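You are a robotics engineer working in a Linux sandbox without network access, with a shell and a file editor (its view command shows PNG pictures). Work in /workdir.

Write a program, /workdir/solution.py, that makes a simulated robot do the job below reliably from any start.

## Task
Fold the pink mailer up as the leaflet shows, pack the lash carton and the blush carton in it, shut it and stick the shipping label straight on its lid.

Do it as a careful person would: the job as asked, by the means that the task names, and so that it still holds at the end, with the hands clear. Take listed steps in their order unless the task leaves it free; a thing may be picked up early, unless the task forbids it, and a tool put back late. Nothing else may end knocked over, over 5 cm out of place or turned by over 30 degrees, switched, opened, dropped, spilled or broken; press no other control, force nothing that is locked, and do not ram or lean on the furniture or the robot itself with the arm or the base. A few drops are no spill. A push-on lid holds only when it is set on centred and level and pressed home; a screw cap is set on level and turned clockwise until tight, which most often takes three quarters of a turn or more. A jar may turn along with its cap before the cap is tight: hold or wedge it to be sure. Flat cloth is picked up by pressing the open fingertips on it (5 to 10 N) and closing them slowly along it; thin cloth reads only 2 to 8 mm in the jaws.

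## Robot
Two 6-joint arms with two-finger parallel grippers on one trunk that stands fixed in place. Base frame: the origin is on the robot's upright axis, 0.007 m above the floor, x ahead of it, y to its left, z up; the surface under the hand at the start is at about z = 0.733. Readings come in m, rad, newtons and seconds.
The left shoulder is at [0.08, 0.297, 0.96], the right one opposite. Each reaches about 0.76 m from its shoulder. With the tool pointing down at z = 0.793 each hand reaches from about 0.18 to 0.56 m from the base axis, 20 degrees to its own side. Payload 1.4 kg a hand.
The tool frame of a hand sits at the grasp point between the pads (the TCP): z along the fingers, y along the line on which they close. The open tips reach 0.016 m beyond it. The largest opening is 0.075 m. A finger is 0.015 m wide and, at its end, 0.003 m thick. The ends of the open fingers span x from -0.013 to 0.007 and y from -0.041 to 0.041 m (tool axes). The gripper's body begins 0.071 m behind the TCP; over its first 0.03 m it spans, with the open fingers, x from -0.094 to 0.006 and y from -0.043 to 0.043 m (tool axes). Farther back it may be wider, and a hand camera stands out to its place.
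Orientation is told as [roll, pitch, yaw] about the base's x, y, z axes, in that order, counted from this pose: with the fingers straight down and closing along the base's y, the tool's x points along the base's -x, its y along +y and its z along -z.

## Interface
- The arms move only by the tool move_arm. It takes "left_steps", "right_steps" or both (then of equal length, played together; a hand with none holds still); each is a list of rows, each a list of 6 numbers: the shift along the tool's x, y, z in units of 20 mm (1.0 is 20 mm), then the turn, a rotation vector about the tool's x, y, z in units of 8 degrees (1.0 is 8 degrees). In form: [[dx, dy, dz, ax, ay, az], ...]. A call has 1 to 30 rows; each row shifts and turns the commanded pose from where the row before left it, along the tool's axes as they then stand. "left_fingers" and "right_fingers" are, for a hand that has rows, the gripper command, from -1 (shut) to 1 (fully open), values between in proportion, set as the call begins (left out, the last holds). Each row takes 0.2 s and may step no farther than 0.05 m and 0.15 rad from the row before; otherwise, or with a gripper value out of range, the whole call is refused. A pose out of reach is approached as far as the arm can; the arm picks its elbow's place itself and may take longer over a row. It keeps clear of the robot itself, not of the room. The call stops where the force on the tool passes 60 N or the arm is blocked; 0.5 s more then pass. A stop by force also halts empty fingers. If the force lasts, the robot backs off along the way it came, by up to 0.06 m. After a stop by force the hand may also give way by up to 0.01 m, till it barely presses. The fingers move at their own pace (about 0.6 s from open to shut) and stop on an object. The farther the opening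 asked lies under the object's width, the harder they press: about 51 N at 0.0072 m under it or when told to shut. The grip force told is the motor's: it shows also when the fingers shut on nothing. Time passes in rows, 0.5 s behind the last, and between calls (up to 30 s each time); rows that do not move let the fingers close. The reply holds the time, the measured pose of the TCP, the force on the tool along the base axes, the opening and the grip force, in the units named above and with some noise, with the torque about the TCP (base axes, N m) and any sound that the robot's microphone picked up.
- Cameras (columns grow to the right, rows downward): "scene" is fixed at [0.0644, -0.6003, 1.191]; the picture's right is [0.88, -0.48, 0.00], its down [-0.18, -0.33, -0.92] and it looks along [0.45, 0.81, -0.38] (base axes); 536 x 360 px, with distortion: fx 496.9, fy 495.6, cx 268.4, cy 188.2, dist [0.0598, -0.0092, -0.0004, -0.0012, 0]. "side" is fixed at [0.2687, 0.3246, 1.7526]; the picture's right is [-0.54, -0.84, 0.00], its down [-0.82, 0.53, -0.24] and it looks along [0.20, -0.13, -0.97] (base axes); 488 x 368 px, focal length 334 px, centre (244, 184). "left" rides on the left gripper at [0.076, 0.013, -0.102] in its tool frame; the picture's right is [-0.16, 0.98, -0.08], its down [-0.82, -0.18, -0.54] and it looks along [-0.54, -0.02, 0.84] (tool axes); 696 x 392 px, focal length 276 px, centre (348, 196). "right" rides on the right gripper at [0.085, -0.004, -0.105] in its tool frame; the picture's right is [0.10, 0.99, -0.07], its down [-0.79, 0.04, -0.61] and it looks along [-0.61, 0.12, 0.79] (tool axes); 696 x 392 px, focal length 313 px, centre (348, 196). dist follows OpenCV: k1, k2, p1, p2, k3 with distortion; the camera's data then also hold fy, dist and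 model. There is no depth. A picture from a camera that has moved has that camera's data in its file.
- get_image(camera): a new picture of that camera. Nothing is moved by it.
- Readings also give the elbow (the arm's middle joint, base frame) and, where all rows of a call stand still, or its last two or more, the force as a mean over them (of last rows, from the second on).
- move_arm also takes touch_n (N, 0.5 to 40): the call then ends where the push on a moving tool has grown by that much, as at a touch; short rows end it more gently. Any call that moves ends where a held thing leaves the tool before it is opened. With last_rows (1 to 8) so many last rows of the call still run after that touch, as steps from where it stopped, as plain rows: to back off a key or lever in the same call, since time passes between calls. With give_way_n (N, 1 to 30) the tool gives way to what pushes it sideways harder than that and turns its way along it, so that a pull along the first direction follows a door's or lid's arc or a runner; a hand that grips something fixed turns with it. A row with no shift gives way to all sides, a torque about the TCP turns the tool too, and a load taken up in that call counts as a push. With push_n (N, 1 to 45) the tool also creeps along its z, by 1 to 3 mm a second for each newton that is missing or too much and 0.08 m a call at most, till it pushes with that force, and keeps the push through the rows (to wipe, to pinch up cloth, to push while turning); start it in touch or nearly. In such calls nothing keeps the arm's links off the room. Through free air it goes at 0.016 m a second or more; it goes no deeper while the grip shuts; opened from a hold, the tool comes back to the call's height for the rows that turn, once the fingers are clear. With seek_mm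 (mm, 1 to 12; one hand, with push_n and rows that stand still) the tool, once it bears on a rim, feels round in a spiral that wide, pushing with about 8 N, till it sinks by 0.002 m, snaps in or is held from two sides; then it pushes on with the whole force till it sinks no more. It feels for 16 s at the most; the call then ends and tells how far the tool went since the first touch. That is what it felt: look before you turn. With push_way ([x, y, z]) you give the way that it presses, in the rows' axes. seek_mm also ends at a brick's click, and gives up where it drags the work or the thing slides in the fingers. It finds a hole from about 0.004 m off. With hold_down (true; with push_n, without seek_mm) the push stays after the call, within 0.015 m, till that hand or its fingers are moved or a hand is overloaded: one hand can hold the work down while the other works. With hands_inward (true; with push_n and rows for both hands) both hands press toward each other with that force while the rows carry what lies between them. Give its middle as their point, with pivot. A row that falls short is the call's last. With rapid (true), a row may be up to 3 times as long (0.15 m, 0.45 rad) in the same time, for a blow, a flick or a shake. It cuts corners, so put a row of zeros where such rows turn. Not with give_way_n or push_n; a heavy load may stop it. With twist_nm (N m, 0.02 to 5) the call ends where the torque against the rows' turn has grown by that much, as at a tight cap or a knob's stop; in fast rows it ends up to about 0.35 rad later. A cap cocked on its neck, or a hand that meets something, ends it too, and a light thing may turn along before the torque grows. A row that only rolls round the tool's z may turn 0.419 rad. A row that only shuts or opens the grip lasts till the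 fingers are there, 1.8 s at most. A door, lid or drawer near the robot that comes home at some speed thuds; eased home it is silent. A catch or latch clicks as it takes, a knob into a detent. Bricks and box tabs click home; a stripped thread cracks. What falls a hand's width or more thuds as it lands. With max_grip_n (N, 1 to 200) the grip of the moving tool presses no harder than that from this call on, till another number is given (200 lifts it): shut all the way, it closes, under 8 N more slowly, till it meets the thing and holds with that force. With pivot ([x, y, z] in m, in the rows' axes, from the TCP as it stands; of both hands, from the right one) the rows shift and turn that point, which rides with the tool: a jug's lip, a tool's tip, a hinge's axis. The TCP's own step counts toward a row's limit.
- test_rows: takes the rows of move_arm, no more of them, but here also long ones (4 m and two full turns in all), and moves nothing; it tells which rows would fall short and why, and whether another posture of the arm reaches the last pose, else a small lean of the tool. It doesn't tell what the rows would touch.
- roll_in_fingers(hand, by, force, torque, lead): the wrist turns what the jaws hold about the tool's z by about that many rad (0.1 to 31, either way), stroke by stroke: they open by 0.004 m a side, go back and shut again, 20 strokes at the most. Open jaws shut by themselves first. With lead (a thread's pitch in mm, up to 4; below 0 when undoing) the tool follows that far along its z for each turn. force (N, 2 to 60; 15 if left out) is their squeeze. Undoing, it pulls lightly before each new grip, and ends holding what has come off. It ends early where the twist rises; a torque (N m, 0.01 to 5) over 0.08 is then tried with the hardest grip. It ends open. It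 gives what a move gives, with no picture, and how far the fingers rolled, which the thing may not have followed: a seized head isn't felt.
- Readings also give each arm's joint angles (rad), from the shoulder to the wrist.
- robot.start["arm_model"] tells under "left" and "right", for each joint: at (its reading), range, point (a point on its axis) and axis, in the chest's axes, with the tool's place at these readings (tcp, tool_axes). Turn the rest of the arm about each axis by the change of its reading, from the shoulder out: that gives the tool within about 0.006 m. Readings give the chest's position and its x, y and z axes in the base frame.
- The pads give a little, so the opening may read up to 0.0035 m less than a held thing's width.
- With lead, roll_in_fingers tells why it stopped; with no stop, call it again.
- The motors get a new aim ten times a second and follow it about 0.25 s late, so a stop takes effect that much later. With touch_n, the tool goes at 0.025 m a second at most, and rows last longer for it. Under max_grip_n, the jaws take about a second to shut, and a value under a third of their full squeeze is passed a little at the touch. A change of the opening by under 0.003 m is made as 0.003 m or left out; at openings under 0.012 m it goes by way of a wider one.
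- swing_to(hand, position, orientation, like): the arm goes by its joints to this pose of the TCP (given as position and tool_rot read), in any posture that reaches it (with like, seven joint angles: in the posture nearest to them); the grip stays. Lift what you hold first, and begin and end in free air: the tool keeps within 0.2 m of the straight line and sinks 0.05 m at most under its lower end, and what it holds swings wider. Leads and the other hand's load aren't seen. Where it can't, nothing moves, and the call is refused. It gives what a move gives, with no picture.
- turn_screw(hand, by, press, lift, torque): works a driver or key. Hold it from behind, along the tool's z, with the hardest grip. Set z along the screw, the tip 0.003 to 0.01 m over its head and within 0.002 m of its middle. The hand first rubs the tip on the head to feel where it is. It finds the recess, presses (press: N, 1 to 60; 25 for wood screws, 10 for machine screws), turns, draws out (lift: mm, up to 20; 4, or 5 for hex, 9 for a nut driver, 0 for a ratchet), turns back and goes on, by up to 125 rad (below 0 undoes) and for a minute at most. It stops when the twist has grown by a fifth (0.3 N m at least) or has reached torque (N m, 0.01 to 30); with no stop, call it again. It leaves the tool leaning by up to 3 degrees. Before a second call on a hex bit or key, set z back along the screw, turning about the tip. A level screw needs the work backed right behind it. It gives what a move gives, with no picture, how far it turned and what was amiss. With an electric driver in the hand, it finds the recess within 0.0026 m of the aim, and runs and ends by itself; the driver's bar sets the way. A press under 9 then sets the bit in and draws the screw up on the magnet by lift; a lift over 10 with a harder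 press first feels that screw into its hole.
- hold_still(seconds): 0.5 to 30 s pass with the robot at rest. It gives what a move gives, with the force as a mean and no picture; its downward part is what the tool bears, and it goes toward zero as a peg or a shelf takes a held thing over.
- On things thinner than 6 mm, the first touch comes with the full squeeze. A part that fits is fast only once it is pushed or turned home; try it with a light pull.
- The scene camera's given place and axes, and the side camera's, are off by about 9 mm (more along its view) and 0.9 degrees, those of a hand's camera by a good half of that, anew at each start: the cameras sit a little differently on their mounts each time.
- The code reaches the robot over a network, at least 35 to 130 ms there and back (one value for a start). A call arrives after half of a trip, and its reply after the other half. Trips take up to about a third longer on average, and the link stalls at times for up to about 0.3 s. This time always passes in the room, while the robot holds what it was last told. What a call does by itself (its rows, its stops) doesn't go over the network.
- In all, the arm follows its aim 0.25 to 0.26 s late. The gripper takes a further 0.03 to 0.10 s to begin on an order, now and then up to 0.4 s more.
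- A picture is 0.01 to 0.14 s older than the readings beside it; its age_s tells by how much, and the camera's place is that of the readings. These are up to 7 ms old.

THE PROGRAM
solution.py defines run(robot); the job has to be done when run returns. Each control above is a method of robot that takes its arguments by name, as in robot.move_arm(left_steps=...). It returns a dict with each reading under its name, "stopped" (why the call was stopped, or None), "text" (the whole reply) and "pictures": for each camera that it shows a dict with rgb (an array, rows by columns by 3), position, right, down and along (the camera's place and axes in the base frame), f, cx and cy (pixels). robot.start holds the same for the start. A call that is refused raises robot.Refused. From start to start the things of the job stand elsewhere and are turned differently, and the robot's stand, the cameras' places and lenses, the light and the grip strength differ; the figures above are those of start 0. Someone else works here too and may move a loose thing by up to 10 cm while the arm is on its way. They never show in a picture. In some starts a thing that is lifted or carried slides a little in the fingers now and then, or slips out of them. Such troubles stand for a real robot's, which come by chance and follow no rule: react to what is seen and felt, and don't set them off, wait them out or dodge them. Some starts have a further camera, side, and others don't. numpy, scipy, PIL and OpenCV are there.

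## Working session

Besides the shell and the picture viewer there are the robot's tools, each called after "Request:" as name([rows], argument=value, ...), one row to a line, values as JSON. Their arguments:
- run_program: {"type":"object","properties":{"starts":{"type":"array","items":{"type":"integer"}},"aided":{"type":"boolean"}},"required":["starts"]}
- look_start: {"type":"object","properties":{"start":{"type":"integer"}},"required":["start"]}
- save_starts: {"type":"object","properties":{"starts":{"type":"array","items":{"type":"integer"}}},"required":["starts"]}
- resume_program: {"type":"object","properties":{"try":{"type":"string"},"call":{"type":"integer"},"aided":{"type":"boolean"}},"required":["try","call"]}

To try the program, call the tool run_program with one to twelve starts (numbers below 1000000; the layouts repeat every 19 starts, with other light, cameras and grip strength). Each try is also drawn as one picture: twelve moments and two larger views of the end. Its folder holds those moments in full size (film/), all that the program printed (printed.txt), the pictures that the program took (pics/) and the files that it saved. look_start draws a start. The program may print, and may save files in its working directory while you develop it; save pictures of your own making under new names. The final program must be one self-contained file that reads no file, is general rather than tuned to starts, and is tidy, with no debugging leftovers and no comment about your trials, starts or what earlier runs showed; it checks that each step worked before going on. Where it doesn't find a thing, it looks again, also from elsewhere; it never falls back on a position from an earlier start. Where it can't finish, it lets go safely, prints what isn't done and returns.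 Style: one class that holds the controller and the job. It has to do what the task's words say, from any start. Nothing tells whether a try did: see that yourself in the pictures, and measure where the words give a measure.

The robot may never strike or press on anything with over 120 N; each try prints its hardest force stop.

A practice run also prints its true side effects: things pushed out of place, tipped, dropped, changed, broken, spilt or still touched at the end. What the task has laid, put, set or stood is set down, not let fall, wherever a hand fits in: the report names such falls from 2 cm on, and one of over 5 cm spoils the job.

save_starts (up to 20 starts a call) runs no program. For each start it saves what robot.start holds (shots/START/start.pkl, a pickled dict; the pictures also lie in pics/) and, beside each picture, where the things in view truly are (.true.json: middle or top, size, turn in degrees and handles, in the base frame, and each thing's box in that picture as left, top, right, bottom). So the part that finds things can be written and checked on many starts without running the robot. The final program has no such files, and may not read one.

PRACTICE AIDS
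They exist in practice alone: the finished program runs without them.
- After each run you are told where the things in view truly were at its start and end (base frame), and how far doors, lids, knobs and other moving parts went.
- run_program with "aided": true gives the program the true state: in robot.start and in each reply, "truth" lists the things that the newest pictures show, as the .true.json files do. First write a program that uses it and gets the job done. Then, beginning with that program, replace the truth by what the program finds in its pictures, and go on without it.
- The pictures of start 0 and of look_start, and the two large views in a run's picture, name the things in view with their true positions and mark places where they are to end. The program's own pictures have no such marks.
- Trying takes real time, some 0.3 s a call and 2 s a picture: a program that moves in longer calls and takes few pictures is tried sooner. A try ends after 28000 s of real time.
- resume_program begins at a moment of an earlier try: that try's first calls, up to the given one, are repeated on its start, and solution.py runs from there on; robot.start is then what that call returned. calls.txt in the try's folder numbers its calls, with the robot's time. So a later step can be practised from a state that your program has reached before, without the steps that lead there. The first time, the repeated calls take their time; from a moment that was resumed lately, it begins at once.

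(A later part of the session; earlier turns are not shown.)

View /workdir/runs/137_start1035/film.png

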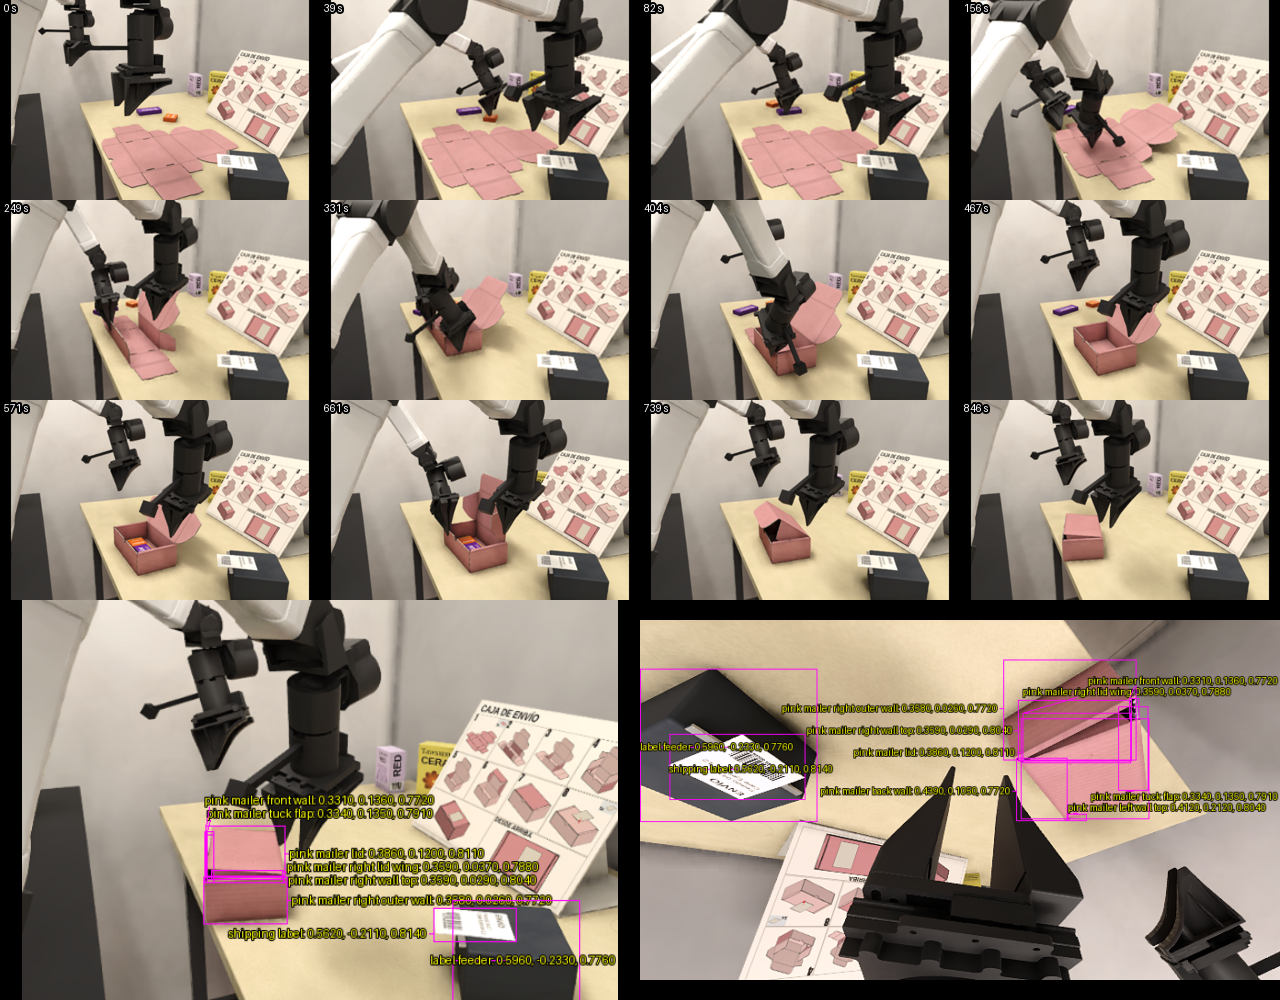

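```bash
cd /workdir && cat mont.py; for s in 1035 1036 1027; do echo "-- $s"; ls runs/137_start$s/pics | grep png | tail -60 | tr '\n' ' ' | sed 's/.png//g'; echo; done; tail -110 runs/137_start1035/calls.txt | awk '{printf "%s:%s:%s ", $1,$2,substr($4,1,1)}'
```

```text
"""mont.py out cols width run name... : montage of a run's pictures"""
import sys,cv2,numpy as np
out,cols,w,run=sys.argv[1],int(sys.argv[2]),int(sys.argv[3]),sys.argv[4]; I=[]
for n in sys.argv[5:]:
    if '_start' in n: run=n; continue
    n,_,c=n.partition(':'); im=cv2.imread(f'runs/{run}/{n if "/" in n else "pics/"+n}.png')
    if c: a,b,cc,d=map(int,c.split(',')); im=im[b:d,a:cc]
    h=int(w*.6); s=min(w/im.shape[1],h/im.shape[0]); im=cv2.resize(im,None,fx=s,fy=s,interpolation=cv2.INTER_CUBIC); o=np.zeros((h,w,3),np.uint8); o[:im.shape[0],:im.shape[1]]=im[:h,:w]
    cv2.putText(o,n,(4,14),0,.5,(0,255,255),1); I.append(o)
while len(I)%cols: I.append(I[0]*0)
cv2.imwrite(out,np.vstack([np.hstack(I[i:i+cols]) for i in range(0,len(I),cols)]))
-- 1035
359_right 360_scene 361_side 365_left 368_left 410_left 413_left 446_left 449_left 450_right 451_scene 452_side 459_left 460_right 461_scene 462_side 475_left 476_right 477_scene 478_side 483_left 484_right 485_scene 486_side 492_left 493_right 494_scene 495_side 507_left 508_right 509_scene 510_side 520_left 521_right 522_scene 523_side 528_left 529_right 530_scene 531_side 552_left 553_right 554_scene 555_side 565_left 566_right 567_scene 568_side 588_left 589_right 590_scene 591_side 604_left 605_right 606_scene 607_side 620_left 621_right 622_scene 623_side 
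-- 1036
402_left 444_left 447_left 493_left 497_left 498_right 499_scene 500_side 507_left 508_right 509_scene 510_side 522_left 523_right 524_scene 525_side 532_left 533_right 534_scene 535_side 540_left 541_right 542_scene 543_side 549_left 550_right 551_scene 552_side 563_left 564_right 565_scene 566_side 573_left 574_right 575_scene 576_side 586_left 587_right 588_scene 589_side 594_left 595_right 596_scene 597_side 618_left 619_right 620_scene 621_side 631_left 632_right 633_scene 634_side 644_left 645_right 646_scene 647_side 657_left 658_right 659_scene 660_side 
-- 1027
371_right 372_scene 373_side 383_left 384_right 385_scene 386_side 390_left 393_left 429_left 433_left 468_left 471_left 472_right 473_scene 474_side 481_left 482_right 483_scene 484_side 497_left 498_right 499_scene 500_side 507_left 508_right 509_scene 510_side 515_left 516_right 517_scene 518_side 524_left 525_right 526_scene 527_side 539_left 540_right 541_scene 542_side 552_left 553_right 554_scene 555_side 560_left 561_right 562_scene 563_side 592_left 593_right 594_scene 595_side 600_left 601_right 602_scene 603_side 605_left 608_right 619_left 633_left 
485:691.1:m 486:692.7:m 487:695.1:m 488:695.2:g 489:695.3:g 490:695.4:g 491:695.5:g 492:700.4:m 493:701.2:m 494:702.0:m 495:703.0:m 496:704.0:m 497:705.0:m 498:706.0:m 499:707.0:m 500:708.0:m 501:709.1:m 502:710.3:m 503:711.0:m 504:714.9:m 505:716.5:m 506:717.6:m 507:719.0:m 508:720.9:m 509:722.2:m 510:723.6:m 511:726.9:m 512:726.9:g 513:727.1:g 514:727.2:g 515:727.4:g 516:729.8:m 517:730.8:m 518:731.8:m 519:732.8:m 520:734.0:m 521:735.0:m 522:736.0:m 523:737.2:m 524:738.2:m 525:738.3:g 526:738.5:g 527:738.6:g 528:738.7:g 529:744.0:m 530:744.8:m 531:745.6:m 532:746.8:m 533:747.9:m 534:748.9:m 535:749.9:m 536:750.9:m 537:751.9:m 538:753.1:m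 539:753.9:m 540:757.7:m 541:759.3:m 542:760.5:m 543:761.9:m 544:763.7:m 545:765.1:m 546:766.5:m 547:770.0:m 548:770.0:g 549:770.2:g 550:770.3:g 551:770.5:g 552:776.0:m 553:783.5:h 554:785.3:m 555:786.6:m 556:787.6:m 557:788.6:m 558:789.6:m 559:790.8:m 560:791.8:m 561:792.8:m 562:794.8:m 563:796.0:m 564:796.1:g 565:796.2:g 566:796.4:g 567:796.5:g 568:801.9:m 569:809.4:h 570:811.2:m 571:812.4:m 572:813.4:m 573:814.4:m 574:815.4:m 575:816.6:m 576:817.6:m 577:818.6:m 578:820.6:m 579:821.6:m 580:821.7:g 581:821.9:g 582:822.0:g 583:822.1:g 584:827.5:m 585:835.1:h 586:836.9:m 587:838.1:m 588:839.1:m 589:840.1:m 590:841.1:m 591:842.3:m 592:843.3:m 593:844.3:m 594:846.3:m 
```

```bash
cd /workdir && python3 mont.py v/a1.png 4 420 137_start1035 507_left 508_right 509_scene:100,130,400,330 510_side 528_left 529_right 530_scene:100,130,400,330 531_side 552_left 553_right 554_scene:100,130,400,330 555_side 565_left 566_right 567_scene:100,130,400,330 568_side 588_left 589_right 590_scene:100,130,400,330 591_side; head -3 runs/137_start1035/calls.txt; ls runs/137_start1035 runs/137_start1035/film
```

```text
1 0.1 s get_image
2 2.9 s move_arm
3 3.0 s get_image
runs/137_start1035:
calls.txt
film
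film.png
pics
printed.txt
solution.py

runs/137_start1035/film:
00_0s.png
01_39s.png
02_82s.png
03_156s.png
04_249s.png
05_331s.png
06_404s.png
07_467s.png
08_571s.png
09_661s.png
10_739s.png
11_846s.png
```

View /workdir/v/a1.png

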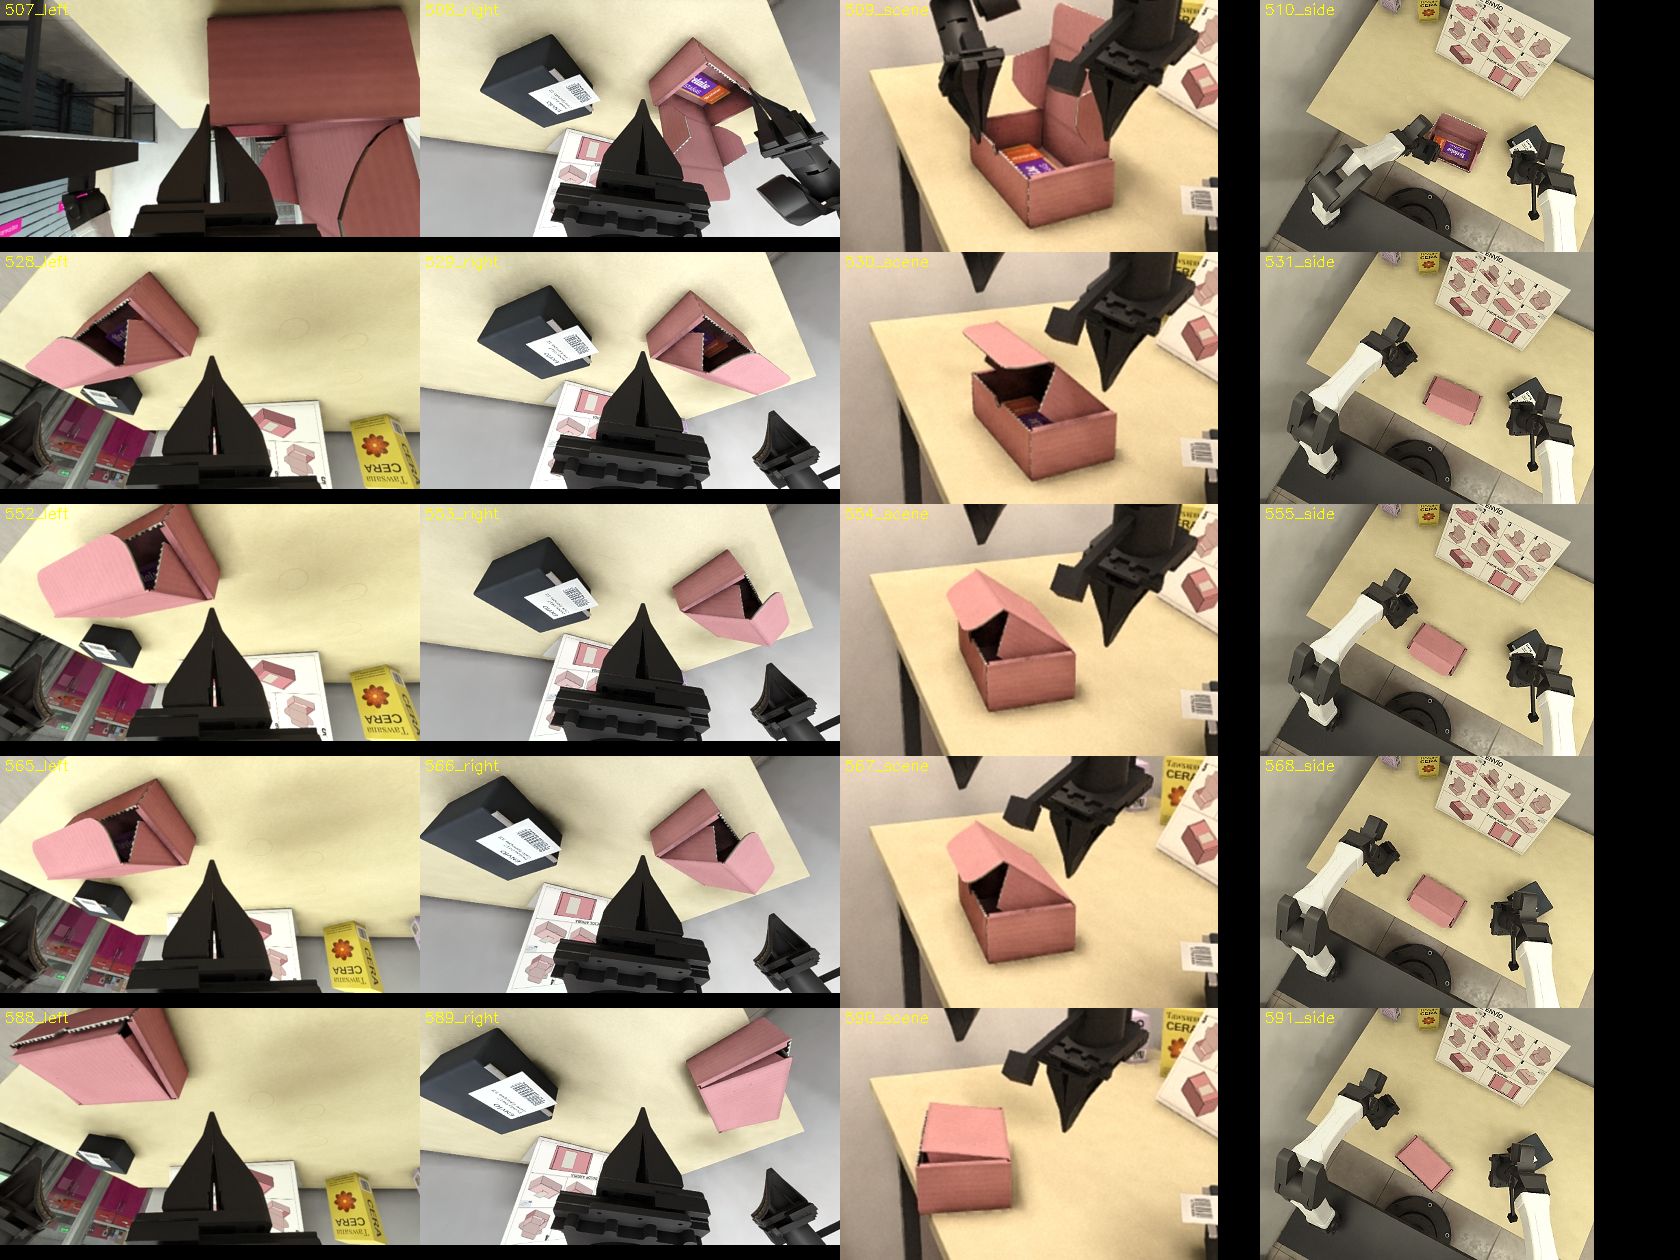

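```bash
cd /workdir && python3 mont.py v/a1.png 4 420 137_start1036 586_left 587_right 588_scene:100,100,400,330 589_side 594_left 595_right 596_scene:100,100,400,330 597_side 618_left 619_right 620_scene:100,100,400,330 621_side 137_start1027 560_left 561_right 562_scene:100,100,400,330 563_side 592_left 593_right 594_scene:100,100,400,330 595_side; tail -70 runs/137_start1036/calls.txt | awk '{printf "%s:%s:%s ", $1,$2,substr($4,1,1)}'; echo; echo; tail -80 runs/137_start1027/calls.txt | head -50| awk '{printf "%s:%s:%s ", $1,$2,substr($4,1,1)}'
```

```text
564:765.3:m 565:766.1:m 566:766.9:m 567:767.8:m 568:768.8:m 569:769.7:m 570:770.6:m 571:771.7:m 572:772.8:m 573:773.9:m 574:774.7:m 575:778.4:m 576:780.0:m 577:781.1:m 578:782.6:m 579:784.4:m 580:785.8:m 581:787.2:m 582:790.6:m 583:790.6:g 584:790.7:g 585:790.8:g 586:790.9:g 587:793.3:m 588:794.3:m 589:795.3:m 590:797.0:m 591:798.2:m 592:799.1:m 593:800.1:m 594:801.8:m 595:802.8:m 596:802.8:g 597:802.9:g 598:803.0:g 599:803.1:g 600:808.3:m 601:809.3:m 602:810.2:m 603:811.2:m 604:812.4:m 605:813.3:m 606:814.2:m 607:815.2:m 608:816.1:m 609:816.2:g 610:816.3:g 611:816.4:g 612:816.5:g 613:821.6:m 614:822.5:m 615:823.5:m 616:824.4:m 617:825.6:m 618:826.5:m 619:827.5:m 620:828.4:m 621:829.4:m 622:829.4:g 623:829.5:g 624:829.6:g 625:829.7:g 626:834.8:m 627:835.7:m 628:836.7:m 629:837.6:m 630:838.8:m 631:839.7:m 632:840.7:m 633:841.7:m 

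515:732.2:g 516:732.4:g 517:732.5:g 518:737.3:m 519:740.5:m 520:742.2:m 521:744.6:m 522:744.7:g 523:744.9:g 524:745.0:g 525:745.2:g 526:750.2:m 527:751.0:m 528:751.8:m 529:752.7:m 530:753.7:m 531:754.8:m 532:755.8:m 533:756.8:m 534:757.9:m 535:758.9:m 536:760.1:m 537:760.9:m 538:764.8:m 539:766.4:m 540:767.6:m 541:769.3:m 542:770.7:m 543:771.8:m 544:773.0:m 545:776.2:m 546:777.4:m 547:778.4:m 548:779.5:m 549:781.9:m 550:783.1:m 551:783.9:s 552:784.8:s 553:784.9:g 554:785.0:g 555:785.2:g 556:785.3:g 557:790.6:m 558:798.2:h 559:800.1:m 560:802.3:m 561:802.4:g 562:802.6:g 563:802.7:g 564:802.9:g 
```

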